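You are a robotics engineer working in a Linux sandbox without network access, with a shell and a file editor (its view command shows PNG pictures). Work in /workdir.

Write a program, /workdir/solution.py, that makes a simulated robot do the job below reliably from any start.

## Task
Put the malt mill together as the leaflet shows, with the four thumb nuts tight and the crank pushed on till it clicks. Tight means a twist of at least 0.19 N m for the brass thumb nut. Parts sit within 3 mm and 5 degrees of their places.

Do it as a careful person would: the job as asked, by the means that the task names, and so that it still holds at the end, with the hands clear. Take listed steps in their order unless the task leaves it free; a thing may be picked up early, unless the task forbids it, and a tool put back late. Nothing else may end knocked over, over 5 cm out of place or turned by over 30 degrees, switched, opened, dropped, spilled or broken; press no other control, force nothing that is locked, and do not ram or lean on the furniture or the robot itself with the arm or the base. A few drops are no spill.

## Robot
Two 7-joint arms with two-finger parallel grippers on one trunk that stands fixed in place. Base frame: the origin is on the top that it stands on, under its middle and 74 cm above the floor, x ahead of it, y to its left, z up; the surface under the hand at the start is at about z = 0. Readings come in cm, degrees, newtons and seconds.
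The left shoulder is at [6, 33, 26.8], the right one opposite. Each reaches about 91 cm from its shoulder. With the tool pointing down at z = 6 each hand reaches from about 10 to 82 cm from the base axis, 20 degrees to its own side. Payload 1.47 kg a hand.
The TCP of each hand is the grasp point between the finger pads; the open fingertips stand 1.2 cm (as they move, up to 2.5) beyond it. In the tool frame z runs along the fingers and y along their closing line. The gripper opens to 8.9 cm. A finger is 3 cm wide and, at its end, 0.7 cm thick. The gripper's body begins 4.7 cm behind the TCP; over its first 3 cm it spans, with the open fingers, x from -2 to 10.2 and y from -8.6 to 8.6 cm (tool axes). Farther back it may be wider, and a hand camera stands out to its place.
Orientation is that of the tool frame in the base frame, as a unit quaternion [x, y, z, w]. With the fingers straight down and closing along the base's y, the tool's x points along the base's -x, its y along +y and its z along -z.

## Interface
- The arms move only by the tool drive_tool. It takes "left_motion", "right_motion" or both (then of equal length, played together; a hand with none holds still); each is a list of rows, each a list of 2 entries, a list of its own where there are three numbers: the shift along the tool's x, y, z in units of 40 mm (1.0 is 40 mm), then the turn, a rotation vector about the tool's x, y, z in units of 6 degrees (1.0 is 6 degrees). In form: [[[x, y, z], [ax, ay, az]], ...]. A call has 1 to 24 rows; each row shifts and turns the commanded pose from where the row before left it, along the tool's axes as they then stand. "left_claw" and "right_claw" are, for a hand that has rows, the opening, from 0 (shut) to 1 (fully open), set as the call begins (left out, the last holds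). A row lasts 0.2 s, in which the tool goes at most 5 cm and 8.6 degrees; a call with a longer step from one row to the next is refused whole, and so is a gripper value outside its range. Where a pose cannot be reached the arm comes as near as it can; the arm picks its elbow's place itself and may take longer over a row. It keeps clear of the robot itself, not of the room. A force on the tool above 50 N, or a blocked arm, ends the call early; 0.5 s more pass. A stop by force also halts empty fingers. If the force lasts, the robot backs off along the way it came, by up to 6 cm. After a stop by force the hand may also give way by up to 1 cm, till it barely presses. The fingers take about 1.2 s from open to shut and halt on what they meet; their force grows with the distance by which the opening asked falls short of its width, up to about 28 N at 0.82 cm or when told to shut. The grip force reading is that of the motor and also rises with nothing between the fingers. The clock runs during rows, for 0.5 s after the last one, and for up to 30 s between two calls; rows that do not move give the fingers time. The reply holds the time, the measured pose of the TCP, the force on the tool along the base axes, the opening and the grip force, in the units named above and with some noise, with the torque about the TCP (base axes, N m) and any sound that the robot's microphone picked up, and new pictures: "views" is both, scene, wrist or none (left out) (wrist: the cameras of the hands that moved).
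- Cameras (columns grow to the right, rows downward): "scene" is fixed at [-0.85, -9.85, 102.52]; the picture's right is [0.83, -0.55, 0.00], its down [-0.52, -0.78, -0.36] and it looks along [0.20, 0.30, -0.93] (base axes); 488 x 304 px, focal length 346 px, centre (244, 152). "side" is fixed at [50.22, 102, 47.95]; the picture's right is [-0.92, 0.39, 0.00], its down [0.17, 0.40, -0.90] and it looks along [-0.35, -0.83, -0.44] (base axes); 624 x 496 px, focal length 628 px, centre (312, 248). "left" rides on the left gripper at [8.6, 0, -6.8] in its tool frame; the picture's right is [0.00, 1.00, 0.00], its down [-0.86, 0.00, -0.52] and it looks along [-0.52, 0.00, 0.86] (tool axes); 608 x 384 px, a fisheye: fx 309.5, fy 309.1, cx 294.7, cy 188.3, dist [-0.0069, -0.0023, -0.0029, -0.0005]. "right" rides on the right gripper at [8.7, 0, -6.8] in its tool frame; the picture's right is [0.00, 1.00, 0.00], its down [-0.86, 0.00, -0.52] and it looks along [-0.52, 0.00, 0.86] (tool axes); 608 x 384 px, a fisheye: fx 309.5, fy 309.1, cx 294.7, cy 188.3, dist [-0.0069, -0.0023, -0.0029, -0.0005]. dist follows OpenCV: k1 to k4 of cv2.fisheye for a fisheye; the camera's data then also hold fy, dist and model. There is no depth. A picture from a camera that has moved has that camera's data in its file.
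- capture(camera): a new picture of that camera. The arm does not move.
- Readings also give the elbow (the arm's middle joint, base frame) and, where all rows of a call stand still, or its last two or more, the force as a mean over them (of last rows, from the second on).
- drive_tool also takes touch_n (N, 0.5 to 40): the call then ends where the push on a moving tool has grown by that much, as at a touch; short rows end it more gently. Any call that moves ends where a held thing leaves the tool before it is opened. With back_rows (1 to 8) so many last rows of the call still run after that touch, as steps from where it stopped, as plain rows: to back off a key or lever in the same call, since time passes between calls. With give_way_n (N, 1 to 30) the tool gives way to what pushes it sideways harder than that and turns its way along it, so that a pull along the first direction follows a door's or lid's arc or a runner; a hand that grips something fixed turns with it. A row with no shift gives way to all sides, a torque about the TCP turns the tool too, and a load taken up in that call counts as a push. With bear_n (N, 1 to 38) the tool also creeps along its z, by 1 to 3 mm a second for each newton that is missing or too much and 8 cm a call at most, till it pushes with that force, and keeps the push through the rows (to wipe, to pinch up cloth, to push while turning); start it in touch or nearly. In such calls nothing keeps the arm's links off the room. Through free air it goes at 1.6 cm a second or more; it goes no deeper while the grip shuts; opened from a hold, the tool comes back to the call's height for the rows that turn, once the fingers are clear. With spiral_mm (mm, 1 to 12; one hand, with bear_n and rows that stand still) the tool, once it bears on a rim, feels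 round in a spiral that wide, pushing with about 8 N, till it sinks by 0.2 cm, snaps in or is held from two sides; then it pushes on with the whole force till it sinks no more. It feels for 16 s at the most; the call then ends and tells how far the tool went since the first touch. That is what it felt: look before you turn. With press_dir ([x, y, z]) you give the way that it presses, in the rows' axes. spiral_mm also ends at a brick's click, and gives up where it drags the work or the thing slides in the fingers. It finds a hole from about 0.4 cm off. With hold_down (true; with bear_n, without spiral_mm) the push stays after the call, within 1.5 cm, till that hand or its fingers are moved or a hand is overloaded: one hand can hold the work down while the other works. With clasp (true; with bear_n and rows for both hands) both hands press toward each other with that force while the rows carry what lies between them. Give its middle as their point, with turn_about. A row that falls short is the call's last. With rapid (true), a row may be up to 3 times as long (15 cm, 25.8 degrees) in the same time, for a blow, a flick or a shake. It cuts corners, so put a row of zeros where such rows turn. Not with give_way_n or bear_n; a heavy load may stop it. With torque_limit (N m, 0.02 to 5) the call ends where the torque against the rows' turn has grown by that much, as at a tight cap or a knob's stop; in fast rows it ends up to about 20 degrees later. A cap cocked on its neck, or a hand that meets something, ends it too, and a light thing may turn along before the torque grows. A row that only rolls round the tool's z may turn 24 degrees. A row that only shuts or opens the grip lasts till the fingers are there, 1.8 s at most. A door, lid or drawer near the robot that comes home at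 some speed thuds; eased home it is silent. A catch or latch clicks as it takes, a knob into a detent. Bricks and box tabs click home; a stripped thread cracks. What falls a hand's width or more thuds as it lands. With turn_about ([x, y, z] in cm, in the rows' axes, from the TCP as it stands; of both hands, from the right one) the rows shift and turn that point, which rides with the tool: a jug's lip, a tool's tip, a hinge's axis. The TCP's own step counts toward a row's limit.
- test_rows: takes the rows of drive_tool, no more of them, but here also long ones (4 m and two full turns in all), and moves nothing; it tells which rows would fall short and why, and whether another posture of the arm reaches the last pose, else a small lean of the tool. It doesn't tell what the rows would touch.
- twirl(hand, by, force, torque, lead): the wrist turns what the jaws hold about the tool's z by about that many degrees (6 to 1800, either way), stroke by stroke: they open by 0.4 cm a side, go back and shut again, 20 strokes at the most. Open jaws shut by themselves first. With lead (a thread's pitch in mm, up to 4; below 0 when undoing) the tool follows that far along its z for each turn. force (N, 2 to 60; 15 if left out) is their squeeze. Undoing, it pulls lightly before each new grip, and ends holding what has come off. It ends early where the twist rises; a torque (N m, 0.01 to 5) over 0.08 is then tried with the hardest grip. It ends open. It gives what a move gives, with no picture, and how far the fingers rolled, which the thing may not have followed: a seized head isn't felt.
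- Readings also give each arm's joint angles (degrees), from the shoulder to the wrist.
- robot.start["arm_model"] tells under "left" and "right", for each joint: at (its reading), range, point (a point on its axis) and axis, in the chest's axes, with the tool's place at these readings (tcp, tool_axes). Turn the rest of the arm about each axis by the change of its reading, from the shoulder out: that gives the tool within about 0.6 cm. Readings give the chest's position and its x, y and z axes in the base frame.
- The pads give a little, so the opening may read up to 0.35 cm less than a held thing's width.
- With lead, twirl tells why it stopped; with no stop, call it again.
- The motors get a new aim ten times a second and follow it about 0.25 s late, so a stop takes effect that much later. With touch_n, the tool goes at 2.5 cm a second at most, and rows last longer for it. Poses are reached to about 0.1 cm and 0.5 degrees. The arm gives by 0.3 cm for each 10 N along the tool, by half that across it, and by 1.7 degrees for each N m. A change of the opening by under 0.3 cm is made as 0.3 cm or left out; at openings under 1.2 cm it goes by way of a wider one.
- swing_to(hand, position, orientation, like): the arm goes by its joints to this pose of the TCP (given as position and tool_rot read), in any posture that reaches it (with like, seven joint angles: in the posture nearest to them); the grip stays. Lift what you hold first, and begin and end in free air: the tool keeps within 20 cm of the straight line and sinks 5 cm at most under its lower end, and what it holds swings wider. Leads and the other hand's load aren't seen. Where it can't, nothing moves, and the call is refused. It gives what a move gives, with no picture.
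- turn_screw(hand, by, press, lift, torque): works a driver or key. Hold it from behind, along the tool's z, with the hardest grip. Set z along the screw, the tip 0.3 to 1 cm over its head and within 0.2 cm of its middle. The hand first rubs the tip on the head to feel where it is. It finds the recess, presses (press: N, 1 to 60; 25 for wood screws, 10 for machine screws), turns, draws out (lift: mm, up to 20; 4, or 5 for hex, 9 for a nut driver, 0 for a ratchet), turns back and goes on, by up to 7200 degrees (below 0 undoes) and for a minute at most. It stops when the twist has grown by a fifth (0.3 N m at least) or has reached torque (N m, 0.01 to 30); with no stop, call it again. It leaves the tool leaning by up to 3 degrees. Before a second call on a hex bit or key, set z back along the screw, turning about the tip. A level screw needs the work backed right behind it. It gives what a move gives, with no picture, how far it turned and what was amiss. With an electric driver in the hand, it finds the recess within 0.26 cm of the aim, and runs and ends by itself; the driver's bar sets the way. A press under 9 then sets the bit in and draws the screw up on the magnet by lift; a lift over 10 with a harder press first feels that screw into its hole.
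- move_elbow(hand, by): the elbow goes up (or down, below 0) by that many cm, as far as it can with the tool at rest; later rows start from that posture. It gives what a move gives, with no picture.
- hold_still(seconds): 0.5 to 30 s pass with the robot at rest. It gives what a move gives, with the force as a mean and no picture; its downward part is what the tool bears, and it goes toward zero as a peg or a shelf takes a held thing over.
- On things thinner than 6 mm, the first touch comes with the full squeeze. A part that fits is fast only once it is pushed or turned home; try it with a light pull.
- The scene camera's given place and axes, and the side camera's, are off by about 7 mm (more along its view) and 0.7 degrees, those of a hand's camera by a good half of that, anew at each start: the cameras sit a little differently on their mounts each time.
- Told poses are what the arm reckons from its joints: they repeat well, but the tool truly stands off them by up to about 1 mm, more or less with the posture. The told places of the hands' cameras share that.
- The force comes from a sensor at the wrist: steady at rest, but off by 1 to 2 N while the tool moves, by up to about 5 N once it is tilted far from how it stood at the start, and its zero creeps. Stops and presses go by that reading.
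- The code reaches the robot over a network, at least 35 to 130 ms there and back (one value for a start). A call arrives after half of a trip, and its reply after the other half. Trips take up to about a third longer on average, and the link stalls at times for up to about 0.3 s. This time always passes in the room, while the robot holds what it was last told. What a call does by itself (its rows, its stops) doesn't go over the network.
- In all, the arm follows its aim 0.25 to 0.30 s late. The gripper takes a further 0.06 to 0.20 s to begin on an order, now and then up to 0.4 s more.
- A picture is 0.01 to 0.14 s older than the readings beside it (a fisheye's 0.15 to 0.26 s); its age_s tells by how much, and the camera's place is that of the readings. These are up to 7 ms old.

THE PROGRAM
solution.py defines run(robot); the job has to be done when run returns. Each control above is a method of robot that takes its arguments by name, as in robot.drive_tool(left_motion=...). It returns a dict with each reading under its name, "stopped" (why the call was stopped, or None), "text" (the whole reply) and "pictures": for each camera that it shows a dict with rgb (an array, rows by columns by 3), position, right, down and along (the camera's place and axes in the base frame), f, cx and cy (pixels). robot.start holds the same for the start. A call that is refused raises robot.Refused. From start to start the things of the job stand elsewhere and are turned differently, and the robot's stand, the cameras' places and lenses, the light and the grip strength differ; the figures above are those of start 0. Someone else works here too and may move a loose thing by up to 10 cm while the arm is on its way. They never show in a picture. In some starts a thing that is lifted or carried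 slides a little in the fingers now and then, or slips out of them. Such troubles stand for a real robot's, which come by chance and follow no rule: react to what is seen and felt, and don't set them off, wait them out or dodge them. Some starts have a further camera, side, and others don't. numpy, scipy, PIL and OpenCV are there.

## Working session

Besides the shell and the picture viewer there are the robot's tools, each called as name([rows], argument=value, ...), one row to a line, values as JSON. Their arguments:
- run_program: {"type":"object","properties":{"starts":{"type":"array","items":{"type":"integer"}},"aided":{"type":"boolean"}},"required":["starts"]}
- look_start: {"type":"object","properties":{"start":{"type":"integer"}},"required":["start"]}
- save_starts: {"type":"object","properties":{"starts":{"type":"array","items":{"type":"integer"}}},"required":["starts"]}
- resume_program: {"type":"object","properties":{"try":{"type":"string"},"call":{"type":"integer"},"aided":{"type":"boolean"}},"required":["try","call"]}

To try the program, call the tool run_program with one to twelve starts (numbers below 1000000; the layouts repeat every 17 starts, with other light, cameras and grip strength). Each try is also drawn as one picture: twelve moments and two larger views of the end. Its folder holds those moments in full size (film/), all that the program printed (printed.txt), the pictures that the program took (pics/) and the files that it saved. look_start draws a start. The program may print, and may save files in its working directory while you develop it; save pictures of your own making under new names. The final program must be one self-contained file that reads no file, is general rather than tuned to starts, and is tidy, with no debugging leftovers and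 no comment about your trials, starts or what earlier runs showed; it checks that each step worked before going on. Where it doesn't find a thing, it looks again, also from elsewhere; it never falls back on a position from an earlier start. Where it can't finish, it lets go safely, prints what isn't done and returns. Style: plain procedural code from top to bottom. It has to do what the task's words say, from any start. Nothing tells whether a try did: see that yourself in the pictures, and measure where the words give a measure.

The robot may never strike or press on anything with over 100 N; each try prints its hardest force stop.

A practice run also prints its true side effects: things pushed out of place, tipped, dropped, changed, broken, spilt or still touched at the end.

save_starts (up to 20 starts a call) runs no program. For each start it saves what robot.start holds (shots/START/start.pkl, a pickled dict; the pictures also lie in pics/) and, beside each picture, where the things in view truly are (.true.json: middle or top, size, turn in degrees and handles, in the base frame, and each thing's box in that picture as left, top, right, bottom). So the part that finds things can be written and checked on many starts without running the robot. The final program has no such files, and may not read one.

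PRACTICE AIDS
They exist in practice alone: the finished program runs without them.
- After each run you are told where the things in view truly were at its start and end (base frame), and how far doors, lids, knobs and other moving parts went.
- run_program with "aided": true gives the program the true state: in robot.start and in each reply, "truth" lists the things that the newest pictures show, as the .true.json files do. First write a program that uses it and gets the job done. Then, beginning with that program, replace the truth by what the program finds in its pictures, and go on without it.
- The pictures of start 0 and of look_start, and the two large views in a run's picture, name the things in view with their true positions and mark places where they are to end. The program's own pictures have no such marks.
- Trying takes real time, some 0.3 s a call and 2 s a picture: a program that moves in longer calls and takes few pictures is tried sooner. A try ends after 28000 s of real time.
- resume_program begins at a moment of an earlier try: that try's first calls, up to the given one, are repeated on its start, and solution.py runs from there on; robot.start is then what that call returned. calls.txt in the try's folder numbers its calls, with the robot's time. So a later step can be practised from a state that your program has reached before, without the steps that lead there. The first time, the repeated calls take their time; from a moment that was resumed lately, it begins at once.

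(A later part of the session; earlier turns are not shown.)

```bash
cd /workdir && cat src/a_geometry.py src/b_parts.py
```

```text
"""Assemble the malt mill. Lengths are in cm, angles in degrees, poses are 4 x 4 matrices."""
import itertools

import cv2
import numpy as np
from scipy.spatial import ConvexHull
from scipy.spatial.transform import Rotation

HANDS = ('left', 'right')
OTHER = {'left': 'right', 'right': 'left'}


class Stuck(Exception):
    """A step that cannot be carried on with as it stands."""


# ---------------------------------------------------------------- poses

def rot(axis, angle):
    """Rotation matrices about the x, y or z axis (0, 1, 2), for one angle or an array of them."""
    angle = np.radians(np.asarray(angle, float))
    j, k = (axis + 1) % 3, (axis + 2) % 3
    R = np.zeros(angle.shape + (3, 3))
    R[..., axis, axis] = 1
    R[..., j, j] = R[..., k, k] = np.cos(angle)
    R[..., k, j] = np.sin(angle)
    R[..., j, k] = -R[..., k, j]
    return R


def pose(position=(0, 0, 0), R=np.eye(3)):
    T = np.eye(4)
    T[:3, :3], T[:3, 3] = R, position
    return T


def shift(x=0.0, y=0.0, z=0.0):
    return pose((x, y, z))


def turn(axis, angle):
    return pose(R=rot(axis, angle))


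def twist(v):
    """The pose that shifts by v[:3] and turns by the rotation vector v[3:]."""
    return pose(v[:3], Rotation.from_rotvec(v[3:], degrees=True).as_matrix())


def untwist(T):
    return np.r_[T[:3, 3], Rotation.from_matrix(T[:3, :3]).as_rotvec(degrees=True)]


def inv(T):
    return pose(-T[:3, :3].T @ T[:3, 3], T[:3, :3].T)


def carry(T, points):
    return np.asarray(points, float) @ T[:3, :3].T + T[:3, 3]


def norm(v):
    return np.linalg.norm(v, axis=-1)


def unit(v):
    return v / (norm(v)[..., None] + 1e-12)


def wrap(angle, period=360):
    return (angle + period / 2) % period - period / 2


def yaw_of(T):
    return np.degrees(np.arctan2(T[1, 0], T[0, 0]))


def apart(A, B):
    """The distance and the angle between two poses."""
    v = untwist(inv(A) @ B)
    return norm(v[:3]), norm(v[3:])


def between(A, B, share):
    return A @ twist(untwist(inv(A) @ B) * share)


DOWN = turn(1, 180)


# ---------------------------------------------------------------- convex solids and their edges
# A solid is ten planes (outward normal, offset); an edge sample is a point, a direction and a
# radius, which is not zero where the edge is the outline of a round rod.

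def solid(planes):
    planes = np.array(planes, float)
    planes /= norm(planes[:, :3])[:, None]
    return np.concatenate([planes, planes])[:10]


def box(xs, ys, zs):
    return solid([[*(sign * np.eye(3)[axis]), sign * span[sign > 0]]
                  for axis, span in enumerate((xs, ys, zs)) for sign in (-1, 1)])


def hull(points):
    faces = np.unique(ConvexHull(points).equations.round(4) + 0.0, axis=0) * (1, 1, 1, -1)
    return solid([*faces, *box(*zip(np.min(points, 0), np.max(points, 0)))])


def cross_axes(direction):
    u = unit(np.cross(direction, np.eye(3)[np.argmin(abs(direction))]))
    return u, np.cross(direction, u)


def rod(a, b, radius):
    a, b = np.array(a, float), np.array(b, float)
    along = unit(b - a)
    u, v = cross_axes(along)
    sides = [u * np.cos(t) + v * np.sin(t) for t in np.arange(8) * np.pi / 4]
    return solid([[*-along, -along @ a], [*along, along @ b]] + [[*n, n @ a + 0.96 * radius] for n in sides])


def moved(T, solids):
    normals = solids[..., :3] @ T[:3, :3].T
    return np.concatenate([normals, (solids[..., 3] + normals @ T[:3, 3])[..., None]], -1)


def distance_to(solids, points):
    """For every point and solid, a lower bound of the distance; negative inside."""
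    flat = np.asarray(points, np.float32).reshape(-1, 3)
    planes = solids.astype(np.float32)
    result = flat @ planes[:, 0, :3].T - planes[:, 0, 3]
    for k in range(1, 10):
        np.maximum(result, flat @ planes[:, k, :3].T - planes[:, k, 3], out=result)
    return result.reshape(np.shape(points)[:-1] + (len(solids),))


def hidden(solids, eye, points, slack=0.06):
    """Which points have a solid between them and the eye."""
    rays = (points - eye).astype(np.float32)
    enter, leave = np.zeros((len(rays), len(solids)), np.float32), np.ones((len(rays), len(solids)), np.float32)
    for planes in solids.astype(np.float32).transpose(1, 0, 2):
        rate = rays @ planes[:, :3].T + 1e-12
        share = (planes[:, 3] - slack - planes[:, :3] @ eye.astype(np.float32)) / rate
        np.maximum(enter, share, out=enter, where=rate < 0)
        np.minimum(leave, share, out=leave, where=rate > 0)
    return (enter < leave).any(1)


def line(a, b, radius=0.0, step=0.3):
    a, b = np.array(a, float), np.array(b, float)
    count = max(1, int(norm(b - a) / step))
    points = a + np.outer((np.arange(count) + 0.5) / count, b - a)
    return np.c_[points, np.tile([*unit(b - a), radius], (count, 1))]


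def barrel(a, b, radius, step=0.3):
    return np.concatenate([line(a, b, radius, step), line(a, b, -radius, step)])


def ring(centre, axis, radius, count=16):
    u, v = cross_axes(np.eye(3)[axis])
    t = (np.arange(count)[:, None] + 0.5) * 2 * np.pi / count
    return np.c_[centre + radius * (u * np.cos(t) + v * np.sin(t)), v * np.cos(t) - u * np.sin(t), np.zeros(count)]


def rectangle(xs, ys, z, step=0.3):
    corners = [(xs[0], ys[0], z), (xs[1], ys[0], z), (xs[1], ys[1], z), (xs[0], ys[1], z)]
    return np.concatenate([line(corners[k - 1], corners[k], step=step) for k in range(4)])


def box_edges(xs, ys, zs, step=0.3):
    return np.concatenate([rectangle(xs, ys, z, step) for z in zs]
                          + [line((x, y, zs[0]), (x, y, zs[1]), step=step) for x in xs for y in ys])


def moved_edges(T, edges):
    return np.c_[carry(T, edges[:, :3]), edges[:, 3:6] @ T[:3, :3].T, edges[:, 6]]


def balls_along(a, b, radius):
    count = int(norm(np.subtract(b, a)) / radius) + 2
    return np.c_[np.linspace(a, b, count), np.full(count, radius)]


def both(half, middle=0.0):
    return middle - half, middle + half


# ---------------------------------------------------------------- the parts
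# Each part is described in its own frame: z is up when it lies on the mat as delivered. The mill's
# x runs along the rollers towards the crank and its label faces -y.

PLATE_X, STUD_Y, SEAT_Y = 6.0, 4.8, 1.6
BASE_TOP, PLATE_TOP, BLOCK_TOP, BAR_TOP, THREAD_TOP, STUD_TOP = 2.0, 8.8, 11.0, 12.6, 13.1, 14.6
AXIS_Z, SHAFT_END, CRANK_THROW = 11.0, 11.2, 7.4
SIDES = (-1, 1)
ROLLERS, FIXTURES = ('idler', 'drive'), ('cradle', 'leaflet')


def shape(solids, edges, balls, rest=0.0):
    """Solids for sight lines and clearance, visible edges, covering balls, and the origin's height on the mat."""
    return {'solids': np.array(solids), 'edges': np.concatenate(edges), 'balls': np.concatenate(balls), 'rest': rest}


def frame_shape():
    slabs = [(both(8.5), both(7.5), (0, BASE_TOP))] + [(both(0.8, s * PLATE_X), both(6.2), (BASE_TOP, PLATE_TOP)) for s in SIDES]
    rods = ([((sx * PLATE_X, sy * STUD_Y, PLATE_TOP), (sx * PLATE_X, sy * STUD_Y, STUD_TOP), 0.3) for sx in SIDES for sy in SIDES]
            + [((-5.2, s * 5.4, 7.1), (5.2, s * 5.4, 7.1), 0.4) for s in SIDES])
    return shape([box(*slab) for slab in slabs] + [rod(*r) for r in rods],
                 [rectangle(xs, ys, zs[1]) for xs, ys, zs in slabs]
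                 + [line((x, y, zs[0]), (x, y, zs[1])) for xs, ys, zs in slabs[1:] for x in xs for y in ys],
                 [balls_along((-7.6, y, 1), (7.6, y, 1), 1.05) for y in (-6.6, -2.2, 2.2, 6.6)]
                 + [balls_along((s * 7.6, -6.6, 1), (s * 7.6, 6.6, 1), 1.05) for s in SIDES]
                 + [balls_along((s * PLATE_X, -5, z), (s * PLATE_X, 5, z), 1.6) for s in SIDES for z in (5, 8, 13)])


def beam_edges(height, notched):
    """The edges of a bearing block or bar; its two seats are cut into the face at the height given."""
    spans = [(-6.2, -SEAT_Y - 0.53), (0.53 - SEAT_Y, SEAT_Y - 0.53), (SEAT_Y + 0.53, 6.2)]
    return ([rectangle(both(0.8), span, notched, 0.25) for span in spans] + [rectangle(both(0.8), both(6.2), height - notched, 0.25)]
            + [line((sx * 0.8, sy * 6.2, 0), (sx * 0.8, sy * 6.2, height), step=0.25) for sx in SIDES for sy in SIDES]
            + [ring((0, s * STUD_Y, height), 2, 0.36, 12) for s in SIDES])


def roller_shape(end):
    return shape([rod((-5, 0, 0), (5, 0, 0), 1.5), rod((-8.8, 0, 0), (end, 0, 0), 0.5)],
                 [barrel((-5, 0, 0), (5, 0, 0), 1.5), barrel((-8.7, 0, 0), (-5, 0, 0), 0.5), barrel((5, 0, 0), (end - 0.1, 0, 0), 0.5)]
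                 + [ring((5 * s, 0, 0), 0, 1.5, 24) for s in SIDES] + [ring((x, 0, 0), 0, 0.45, 10) for x in (-8.8, end)],
                 [balls_along((-3.8, 0, 0), (3.8, 0, 0), 1.55), balls_along((-8.4, 0, 0), (end - 0.4, 0, 0), 0.55)], rest=1.5)


def cradle_shape():
    rails = [(both(0.5, s * 5.9), span, (0.4, 2.3)) for s in SIDES for span in ((-6, -4.1), (-2.9, 2.9), (4.1, 6))]
    return shape([box(both(6.4), both(6), (0, 0.4))] + [box(*rail) for rail in rails],
                 [rectangle(both(6.4), both(6), 0.4)] + [rectangle(xs, ys, 2.3) for xs, ys, _ in rails], [np.zeros((0, 4))])


def hopper_shape():
    levels = [(5.0, 2.6, 0.0), (5.0, 2.6, 2.6), (8.5, 6.4, 8.4), (8.5, 6.4, 10.0)]
    corners = [(-1, -1), (1, -1), (1, 1), (-1, 1)]
    walls = [hull([(sx * (x - inset), sy * (y - inset), z) for x, y, z in levels[k:k + 2] for sx, sy in (corners[c - 1], corners[c])
                   for inset in (0, 0.2)]) for k in range(3) for c in range(4)]
    creases = [line(*[(sx * x, sy * y, z) for x, y, z in levels[k:k + 2]], step=0.4) for k in range(3) for sx, sy in corners]
    outlines = [rectangle(both(x), both(y), z, 0.4) for x, y, z in levels[1:] + [(4.85, 2.45, 2.6), (8.35, 6.25, 8.4), (8.33, 6.24, 10.0)]]
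    tabs = [(both(1, s * PLATE_X), both(2.6)) for s in SIDES]
    return shape(walls + [box(*tab, (0, 0.25)) for tab in tabs],
                 creases + outlines + [rectangle(*tab, 0.25) for tab in tabs] + [ring((s * PLATE_X, 0, 0.25), 2, 0.4, 12) for s in SIDES],
                 [balls_along((-6, y, 1), (6, y, 1), 1.05) for y in (-1.6, 0, 1.6)]
                 + [balls_along(*[(sx * x, sy * y, z) for sx, sy in (corners[c - 1], corners[c])], 1.3)
                    for x, y, z in ((4.8, 2.5, 4), (6.1, 3.9, 6.2), (7.4, 5.3, 8.8)) for c in range(4)])


def crank_shape():
    """The origin is the mouth of the bore; x runs out along the handle and y along the arm."""
    hub, grip, arm = ((0, 0, 0), (2.4, 0, 0), 1.2), ((3.2, CRANK_THROW, 0), (8.6, CRANK_THROW, 0), 1.2), ((1.6, 2.3), (0.7, 8.45), both(0.9))
    return shape([rod(*hub), rod((2.3, CRANK_THROW, 0), (9.2, CRANK_THROW, 0), 1.2), box(*arm)],
                 [barrel(*hub, step=0.2), barrel(*grip), box_edges(*arm), ring((0, 0, 0), 0, 1.2, 28), ring((2.4, 0, 0), 0, 1.2, 28),
                  ring((9.2, CRANK_THROW, 0), 0, 0.92, 20)],
                 [[(1.2, 0, 0, 1.4)], balls_along((2, 1, 0), (2, 7.6, 0), 0.95), balls_along((3.3, CRANK_THROW, 0), (8.2, CRANK_THROW, 0), 1.25)],
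                 rest=1.2)


def leaflet_shape():
    """The origin is the middle of the sheet's lower edge; it leans back along x."""
    sheet = [(0, -21, 0), (0, 21, 0), (13.2, 21, 26.5), (13.2, -21, 26.5)]
    return shape([hull(sheet + [(19.3, -21, 0), (19.3, 21, 0)])], [line(sheet[k - 1], sheet[k], step=0.7) for k in range(4)], [np.zeros((0, 4))])


SHAPES = {
    'frame': frame_shape(),
    'block': shape([box(both(0.8), both(6.2), (0, 2.2))], beam_edges(2.2, 2.2), [balls_along((0, -5.3, 1.1), (0, 5.3, 1.1), 1.15)]),
    'bar': shape([box(both(0.8), both(6.2), (0, 1.6)), rod((0, 0, 1.6), (0, 0, 2.8), 0.25)], beam_edges(1.6, 0.0),
                 [balls_along((0, -5.4, 0.9), (0, 5.4, 0.9), 0.95)]),
    'idler': roller_shape(8.8),
    'drive': roller_shape(SHAFT_END),
    'nut': shape([rod((0, 0, 0.55), (0, 0, 1.7), 1.27), rod((0, 0, 0), (0, 0, 0.55), 0.8)],
                 [ring((0, 0, 1.68), 2, 1.26, 32), ring((0, 0, 1.7), 2, 0.31, 12), ring((0, 0, 0.6), 2, 1.28, 24),
                  barrel((0, 0, 0.65), (0, 0, 1.6), 1.29, 0.2)], [[(0, 0, 1.2, 1.25)]]),
    'hopper': hopper_shape(),
    'crank': crank_shape(),
    'cradle': cradle_shape(),
    'leaflet': leaflet_shape(),
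}

# The walls, the shelf, the camera mast and the feet of the two arms.
ROOM = np.array([box((-99, 99), (-99, -52), (0, 200)), box((64, 99), (-99, 199), (0, 200)), box((-99, -9), (-99, -5), (0, 200)),
                 rod((0, 0, 0), (0, 0, 4.3), 4.8), rod((0, 0, 4), (0, 0, 8.5), 3.9), box((-11, 6.2), both(2.6), (8, 10.8)),
                 rod((0, 0, 10), (-27, -2, 108), 1.9)]
                + [rod((6, y, 0), (6, y, 1.1), 6.5) for y in (-33, 33)] + [box((-4.5, 2), both(2.5, y), (0, 6)) for y in (-33, 33)])
```

```bash
cd /workdir && cat src/c_arm.py src/d_motion.py
```

```text
# ---------------------------------------------------------------- the arms

SHOULDER = {'left': np.array([6, 33, 26.8]), 'right': np.array([6, -33, 26.8])}
JOINT_SIGN = {'left': np.array([-1.0, 1, -1, 1, -1, 1, -1]), 'right': np.ones(7)}
JOINT_OFFSET = np.array([[0, 0, 0], [0, 0, 0], [0, 0, 0], [5.25, 0, 29.3], [-7.75, 0, 34.25], [0, 0, 0], [-7.6, 0, 0]])
JOINT_LOW = np.array([-175.0, -116, -175, -3, -175, -95, -175])
JOINT_HIGH = np.array([175.0, 118, 175, 181, 175, 178, 175])
TOOL_LENGTH = 24.68
FULL_GAP = 8.88
PARK = {'left': np.array([-135.0, -10, 60, 105, 8, 85, 0]), 'right': np.array([15.0, -15, 0, 115, 0, 80, 0])}

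# Balls that cover the right arm (the left one is its mirror image): link, x, y, z, radius.
ARM_BALLS = np.array(
    [[0, 0, 0, z, 4.9] for z in (-24, -20.5, -17, -13.5, -10, -6)]
    + [[0, 0, -0.5, 0, 5.4], [1, 0, 3.5, 0, 5.2], [1, 0, 7.5, 0, 5.5], [1, 0, 7.5, 5.5, 5.2], [1, 0, 7.5, 11, 5.4],
       [1, 0, 3.5, 11, 5], [1, 0, 0, 11, 5], [1, 0, 0, 16, 4.8], [2, 0.5, 0, 21, 4.8], [2, 3, 0, 26, 4.8],
       [2, 5.25, 0.5, 29.3, 5], [3, 0, -4, 0, 4.8], [3, 0, -7, 0, 5], [3, -4, -7, 4.5, 4.6], [3, -7.75, -7, 9, 5],
       [3, -7.75, -3, 9, 4.6], [3, -7.75, 0, 9, 4.8], [3, -7.75, 0, 14, 4.6], [3, -7.75, 0, 19, 4.4],
       [4, 0, -3, -12, 3.8], [4, 0, -6.5, -7, 3.5], [4, 0, -6, 0, 4.4], [5, 0, -2, 0, 4], [5, 0, 2.5, 0, 4.4],
       [5, -4, 1, 0, 4.2], [5, -7.6, 0, -1, 4.6], [5, -7.6, 0, 3.5, 4.2]])
TRUNK = slice(0, 14)
WRIST = slice(25, None)


def forward(hand, q):
    """The origins and axes of the seven links and of the tool, for one posture or many."""
    q = np.asarray(q, float) * JOINT_SIGN[hand]
    R = np.broadcast_to(np.eye(3), q.shape[:-1] + (3, 3))
    p = np.broadcast_to(SHOULDER[hand], q.shape[:-1] + (3,))
    origins, axes = [], []
    for joint in range(7):
        p = p + R @ JOINT_OFFSET[joint]
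        R = R @ rot(2 - joint % 2, q[..., joint])
        origins.append(p)
        axes.append(R)
    return np.stack(origins + [p + R[..., 2] * TOOL_LENGTH], -2), np.stack(axes + [R @ rot(2, 180)], -3)


def tool_at(hand, q):
    origins, axes = forward(hand, q)
    return pose(origins[7], axes[7])


def joint_room(q):
    return np.minimum(q - JOINT_LOW, JOINT_HIGH - q).min(-1)


def inverse(hand, T):
    """Postures with an unflipped wrist that reach a tool pose, in closed form for a sweep of wrist rolls."""
    q7 = np.arange(-165.0, 166, 2)
    R6 = T[:3, :3] @ rot(2, 180 - q7)
    wrist = T[:3, 3] - R6 @ (JOINT_OFFSET[6] + (0, 0, TOOL_LENGTH)) - SHOULDER[hand]
    upper, fore = JOINT_OFFSET[3], JOINT_OFFSET[4]
    cosine = (norm(wrist) ** 2 - upper @ upper - fore @ fore) / (2 * norm(upper) * norm(fore))
    q4 = np.degrees(np.arctan2(upper[0], upper[2]) - np.arctan2(fore[0], fore[2]) + np.arccos(cosine.clip(-1, 1)))
    in_4, in_6 = rot(1, -q4) @ upper + fore, np.einsum('nji,nj->ni', R6, wrist)
    sine = -in_6[:, 1] / in_4[:, 0]
    real = (abs(cosine) < 0.97) & (abs(sine) < 1)
    q7, R6, q4, in_4, in_6, sine = [np.concatenate([v[real]] * 2) for v in (q7, R6, q4, in_4, in_6, sine)]
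    q5 = np.arcsin(sine)
    q5[real.sum():] = np.pi - q5[real.sum():]
    q6 = np.degrees(np.arctan2(in_4[:, 0] * np.cos(q5), in_4[:, 2]) - np.arctan2(in_6[:, 0], in_6[:, 2]))
    q5 = np.degrees(q5)
    R3 = R6 @ rot(1, -q6) @ rot(2, -q5) @ rot(1, -q4)
    shoulder = np.degrees([np.arctan2(R3[:, 1, 2], R3[:, 0, 2]), np.arccos(R3[:, 2, 2].clip(-1, 1)),
                           np.arctan2(R3[:, 2, 1], -R3[:, 2, 0])])
    Q = np.stack([*shoulder, q4, q5, q6, q7], -1)
    Q = wrap(np.concatenate([Q, Q * (1, -1, 1, 1, 1, 1, 1) + (180, 0, 180, 0, 0, 0, 0)]) * JOINT_SIGN[hand])
    return Q[(joint_room(Q) > 6) & (abs(Q[:, 4]) < 100) & (Q[:, 5] > -20)]


def follow(hand, q, goal):
    """The postures that the arm passes through on a straight move, or None if it cannot make it."""
    start = tool_at(hand, q)
    length, angle = apart(start, goal)
    count = int(max(length, angle / 4)) + 1
    path = [np.array(q, float)]
    for share in np.arange(1, count + 1) / count:
        aim, q = between(start, goal, share), path[-1]
        for _ in range(2):
            origins, axes = forward(hand, q)
            spin = axes[np.arange(7), :, 2 - np.arange(7) % 2] * JOINT_SIGN[hand][:, None]
            J = np.c_[np.cross(spin, origins[7] - origins[:7]) / 100, spin].T
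            error = np.r_[(aim[:3, 3] - origins[7]) / 100, Rotation.from_matrix(aim[:3, :3] @ axes[7].T).as_rotvec()]
            q = q + np.degrees(J.T @ np.linalg.solve(J @ J.T + 1e-5 * np.eye(6), error))
        if joint_room(q) < min(3, joint_room(path[0])) or abs(q - path[-1]).max() > 12:
            return None
        path.append(q)
    return np.array(path) if apart(tool_at(hand, path[-1]), goal)[0] < 0.2 else None


def fingertip(gap):
    """How far the fingertips stand beyond the TCP."""
    return np.sqrt(5.5 ** 2 - (gap / 2 - 0.9) ** 2) - 3.0


def gripper_balls(gap):
    """Balls (x, y, z, radius) that cover the gripper, in the tool frame."""
    g, tip = gap / 2, fingertip(gap)
    finger = ([[x, g + 0.35, tip - 0.35, 0.35] for x in (-1.2, -0.4, 0.4, 1.2)]
              + [[x, g + 0.62, tip - back, 0.62] for x in (-0.9, 0, 0.9) for back in (1.6, 2.6, 3.6)]
              + [[x, g + 0.9, tip - 4.7, 1.0] for x in (-0.6, 0.6)]
              + [[0, g + 2.5, tip - 5.9, 0.9], [0, g + 3.9, tip - 7.1, 0.9]])
    flank = [[-1.1, 4.2, -5.8, 1.2], [1.9, 4.2, -5.8, 1.2], [0.3, 2.8, -7.3, 2.8], [0.3, 2.8, -10, 3], [0, 1.8, -13, 3.7],
             [-4.3, 1.2, -10.2, 2.3], [0, 3.9, -16.5, 1.3]]
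    side = np.array(finger + flank)
    return np.concatenate([side, side * (1, -1, 1, 1),
                           [[0.3, 0, -7.3, 2.8], [0, 0, -17, 4.0], [8.9, 0, -8.4, 2.1], [5.5, 0, -11.2, 1.2]]])


def robot_balls(hand, Q, tool_balls):
    """The centres (posture, ball, xyz) and the radii of the balls of an arm and its tool."""
    origins, axes = forward(hand, np.atleast_2d(Q))
    link = np.r_[ARM_BALLS[:, 0].astype(int), np.full(len(tool_balls), 7)]
    balls = np.concatenate([ARM_BALLS[:, 1:] * (1, JOINT_SIGN[hand][0], 1, 1), tool_balls])
    return origins[:, link] + np.einsum('nbij,bj->nbi', axes[:, link], balls[:, :3]), balls[:, 3]


def ball_gap(a, radii_a, b, radii_b):
    """The least gap between two sets of balls, for each posture."""
    square = (a * a).sum(-1)[..., None] + (b * b).sum(-1)[..., None, :] - 2 * a @ np.swapaxes(b, -1, -2)
    return (np.sqrt(np.maximum(square, 0)) - radii_a[:, None] - radii_b).min((-1, -2))


# ---------------------------------------------------------------- readings and free space

def call(job, control, **arguments):
    """Use one of the robot's controls and keep its readings."""
    reply = getattr(job['robot'], control)(**arguments)
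    if 'left_position' in reply:
        job['now'] = reply
    return reply


def tool(job, hand):
    now = job['now']
    return pose(now[hand + '_position'], Rotation.from_quat(now[hand + '_tool_rot']).as_matrix())


def joints(job, hand):
    return np.array(job['now'][hand + '_joint angles'])


def gap_of(job, hand):
    return job['now'][hand + '_finger_gap']


def force_on(job, hand):
    return np.array(job['now'][hand + '_contact_force'])


def pose_of(part):
    return part['on']['pose'] @ part['seat'] if part.get('on') else part['pose']


def solids_of(part):
    return moved(pose_of(part), SHAPES[part['kind']]['solids'])


def obstacles(job, but=()):
    """The solids of the room and of all parts that lie in a known place."""
    return np.concatenate([job['room']] + [solids_of(part) for part in job['parts']
                                           if not part.get('hand') and not part.get('lost') and not any(part is other for other in but)])


def held_by(job, hand):
    return next((part for part in job['parts'] if part.get('hand') == hand), None)


def load_balls(kind, in_hand):
    balls = SHAPES[kind]['balls']
    return np.c_[carry(in_hand, balls[:, :3]), balls[:, 3]]


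def tool_balls(job, hand):
    """The balls of a gripper as it stands and of what it holds."""
    balls, part = gripper_balls(gap_of(job, hand)), held_by(job, hand)
    return np.concatenate([balls, load_balls(part['kind'], part['in hand'])]) if part else balls


def room_around(solids, centres, radii):
    """The least distance of balls from the solids and the table, for each posture."""
    distance = np.minimum(distance_to(solids, centres).min(-1), centres[..., 2] + 0.3)
    return (distance - radii).min(-1)


def arm_room(job, hand, Q, balls, other_q=None):
    """How far an arm's links keep from the room, and the arm with its tool from the robot's own guard zone."""
    other = OTHER[hand]
    centres, radii = robot_balls(hand, Q, balls)
    others, other_radii = robot_balls(other, joints(job, other) if other_q is None else other_q, tool_balls(job, other))
    links = slice(6, len(ARM_BALLS))
    return np.min([room_around(obstacles(job), centres[:, links], radii[links]),
                   ball_gap(centres[:, 6:], radii[6:], others, other_radii) - 1.3,
                   ball_gap(centres[:, WRIST], radii[WRIST], centres[:, TRUNK], radii[TRUNK]) - 1.3], 0)


def awkwardness(hand, Q):
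    """A cost that prefers a high elbow, a straight wrist and joints far from their limits."""
    origins, _ = forward(hand, Q)
    return (0.5 * (56 - origins[:, 3, 2]) + 0.03 * abs(Q[:, 4]) + 0.05 * np.maximum(abs(Q[:, 2]) - 80, 0)
            + 0.4 * np.maximum(25 - joint_room(Q), 0) + 0.3 * np.maximum(50 - Q[:, 3], 0) + 0.2 * np.maximum(15 - abs(Q[:, 5]), 0))


def best_posture(job, hand, poses, balls, other_q=None, need=1.0):
    """The posture at the first pose from which the arm passes best through the others, and its cost."""
    Q = inverse(hand, poses[0])
    if not len(Q):
        return None, np.inf
    room = arm_room(job, hand, Q, balls, other_q)
    cost = awkwardness(hand, Q) + 0.015 * abs(Q - joints(job, hand)).sum(1) + 2 * np.maximum(4 - room, 0)
    cost[room < need] = np.inf
    for _ in range(6):
        k = np.argmin(cost)
        if np.isinf(cost[k]):
            break
        path = Q[k][None]
        for goal in poses[1:]:
            leg = follow(hand, path[-1], goal)
            if leg is None:
                break
            path = np.concatenate([path, leg[1:]])
        else:
            least = arm_room(job, hand, path, balls, other_q).min()
            if least >= need:
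                return Q[k], cost[k] + awkwardness(hand, path[-1:])[0] + 2 * max(4 - least, 0)
        cost[abs(Q - Q[k]).max(1) < 25] = np.inf
    return None, np.inf


# ---------------------------------------------------------------- moving

def find_path(job, hand, goal):
    """Postures between which the arm can swing to the goal without touching anything."""
    start, balls, solids = joints(job, hand), tool_balls(job, hand), obstacles(job)
    ends = np.array([start, goal])

    def rooms(Q):
        centres, radii = robot_balls(hand, Q, balls)
        return np.array([room_around(solids, centres[:, len(ARM_BALLS):], radii[len(ARM_BALLS):]), arm_room(job, hand, Q, balls)])

    at_ends = rooms(ends)
    at_ends = at_ends - 0.25 * abs(at_ends) - 0.05

    def free(a, b):
        Q = np.linspace(a, b, int(abs(b - a).max() / 2) + 2)
        need = (at_ends[:, None] + 0.05 * norm(Q[:, None] - ends)).min(-1).clip(None, 3.0)
        return all((rooms(Q[some]) >= need[:, some]).all() for some in (slice(1, None, 6), slice(None)))

    if free(start, goal):
        return [goal]
    for rise in (6, 12, 20):
        lifted = [follow(hand, q, shift(z=rise) @ tool_at(hand, q)) for q in ends]
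        a, b = [q if path is None else path[-1] for q, path in zip(ends, lifted)]
        for path in ([start, a, goal], [start, b, goal], [start, a, b, goal]):
            if all(free(*leg) for leg in zip(path, path[1:])):
                return path[1:]
    trees, random = [[[start]], [[goal]]], np.random.default_rng(0)
    for attempt in range(1500):
        sample = start + (goal - start) * random.random(7) + random.normal(0, 15 + attempt / 15, 7)
        if joint_room(sample) < 10 or tool_at(hand, sample)[2, 2] > -0.4:
            continue
        grown = []
        for tree in trees:
            branch = min(tree, key=lambda path: norm(path[-1] - sample))
            for q in (sample, branch[-1] + 25 * unit(sample - branch[-1])):
                if joint_room(q) > 5 and free(branch[-1], q):
                    tree.append(branch + [q])
                    grown += [tree[-1]] if q is sample else []
                    break
        if len(grown) == 2:
            rest, path = grown[0] + grown[1][-2::-1], []
            while len(rest) > 1:
                rest = rest[next(k for k in range(len(rest) - 1, 0, -1) if k == 1 or free(rest[0], rest[k])):]
                path.append(rest[0])
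            return path
    raise Stuck(f'no free way for the {hand} arm')


def swing(job, hand, start, goal):
    """Go straight through joint space. Where the robot will not do that in one swing, go in halves, and glide the shortest."""
    track = forward(hand, np.linspace(start, goal, 12))[0][:, 7]
    bulge, sag = norm(track - np.linspace(track[0], track[-1], 12)).max(), track[[0, -1], 2].min() - track[:, 2].min()
    T = tool_at(hand, goal)
    if bulge < 12 and sag < 1.5:
        try:
            return not call(job, 'swing_to', hand=hand, position=T[:3, 3].tolist(), like=goal.tolist(),
                            orientation=Rotation.from_matrix(T[:3, :3]).as_quat().tolist())['stopped']
        except job['robot'].Refused:
            if abs(goal - start).max() < 20:
                return follow(hand, joints(job, hand), T) is not None and glide(job, hand, T)
    return swing(job, hand, start, (start + goal) / 2) and swing(job, hand, (start + goal) / 2, goal)


def travel(job, hand, goal):
    for q in find_path(job, hand, goal):
        if not swing(job, hand, joints(job, hand), q):
            raise Stuck(f'the {hand} arm was stopped on its way')


def motion(hand, rows):
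    """Rows of (shift in cm, turn in degrees) along the tool's axes, as the robot takes them."""
    return {hand + '_motion': [[(v[:3] / 4).tolist(), (v[3:] / 6).tolist()] for v in rows]}


def drive(job, hand, rows, **options):
    return call(job, 'drive_tool', **motion(hand, rows), **options)


def rows_to(job, hand, goal, step):
    start = tool(job, hand)
    length, angle = apart(start, goal)
    count = int(max(length / step, angle / 6)) + 1
    poses = [between(start, goal, k / count) for k in range(count + 1)]
    return [untwist(inv(a) @ b) for a, b in zip(poses, poses[1:])]


def can_reach(job, hand, goal):
    return 'fall short' not in call(job, 'test_rows', **motion(hand, rows_to(job, hand, goal, 2.0)[:24]))['text']


def glide(job, hand, goal, step=2.0, **options):
    """Move the tool along a straight line; tells whether it got there without being stopped."""
    rows = rows_to(job, hand, goal, step)
    for k in range(0, len(rows), 24):
        reply = drive(job, hand, rows[k:k + 24], **options)
        if reply['stopped'] or 'out of reach' in reply['text']:
            return False
    return True


def set_gap(job, hand, gap):
    drive(job, hand, [np.zeros(6)], **{hand + '_claw': float(np.clip(gap / FULL_GAP, 0, 1))})
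    return gap_of(job, hand)


def park(job, hand):
    if abs(joints(job, hand) - PARK[hand]).max() > 12:
        travel(job, hand, PARK[hand])


def tool_room(solids, poses, balls):
    """The least distance of a tool from the solids and the table at these poses."""
    return room_around(solids, np.array([carry(T, balls[:, :3]) for T in poses]), balls[:, 3]).min()


def go_to_any(job, hand, choices):
    """Swing the tool to the handiest of several (pose, penalty) choices in free air."""
    balls, solids = tool_balls(job, hand), obstacles(job)
    reachable = [(*best_posture(job, hand, [T], balls), penalty) for T, penalty in choices if tool_room(solids, [T], balls) > 2]
    reachable = [choice for choice in reachable if choice[0] is not None]
    if not reachable:
        raise Stuck(f'out of reach of the {hand} arm')
    travel(job, hand, min(reachable, key=lambda choice: choice[1] + choice[2])[0])
```

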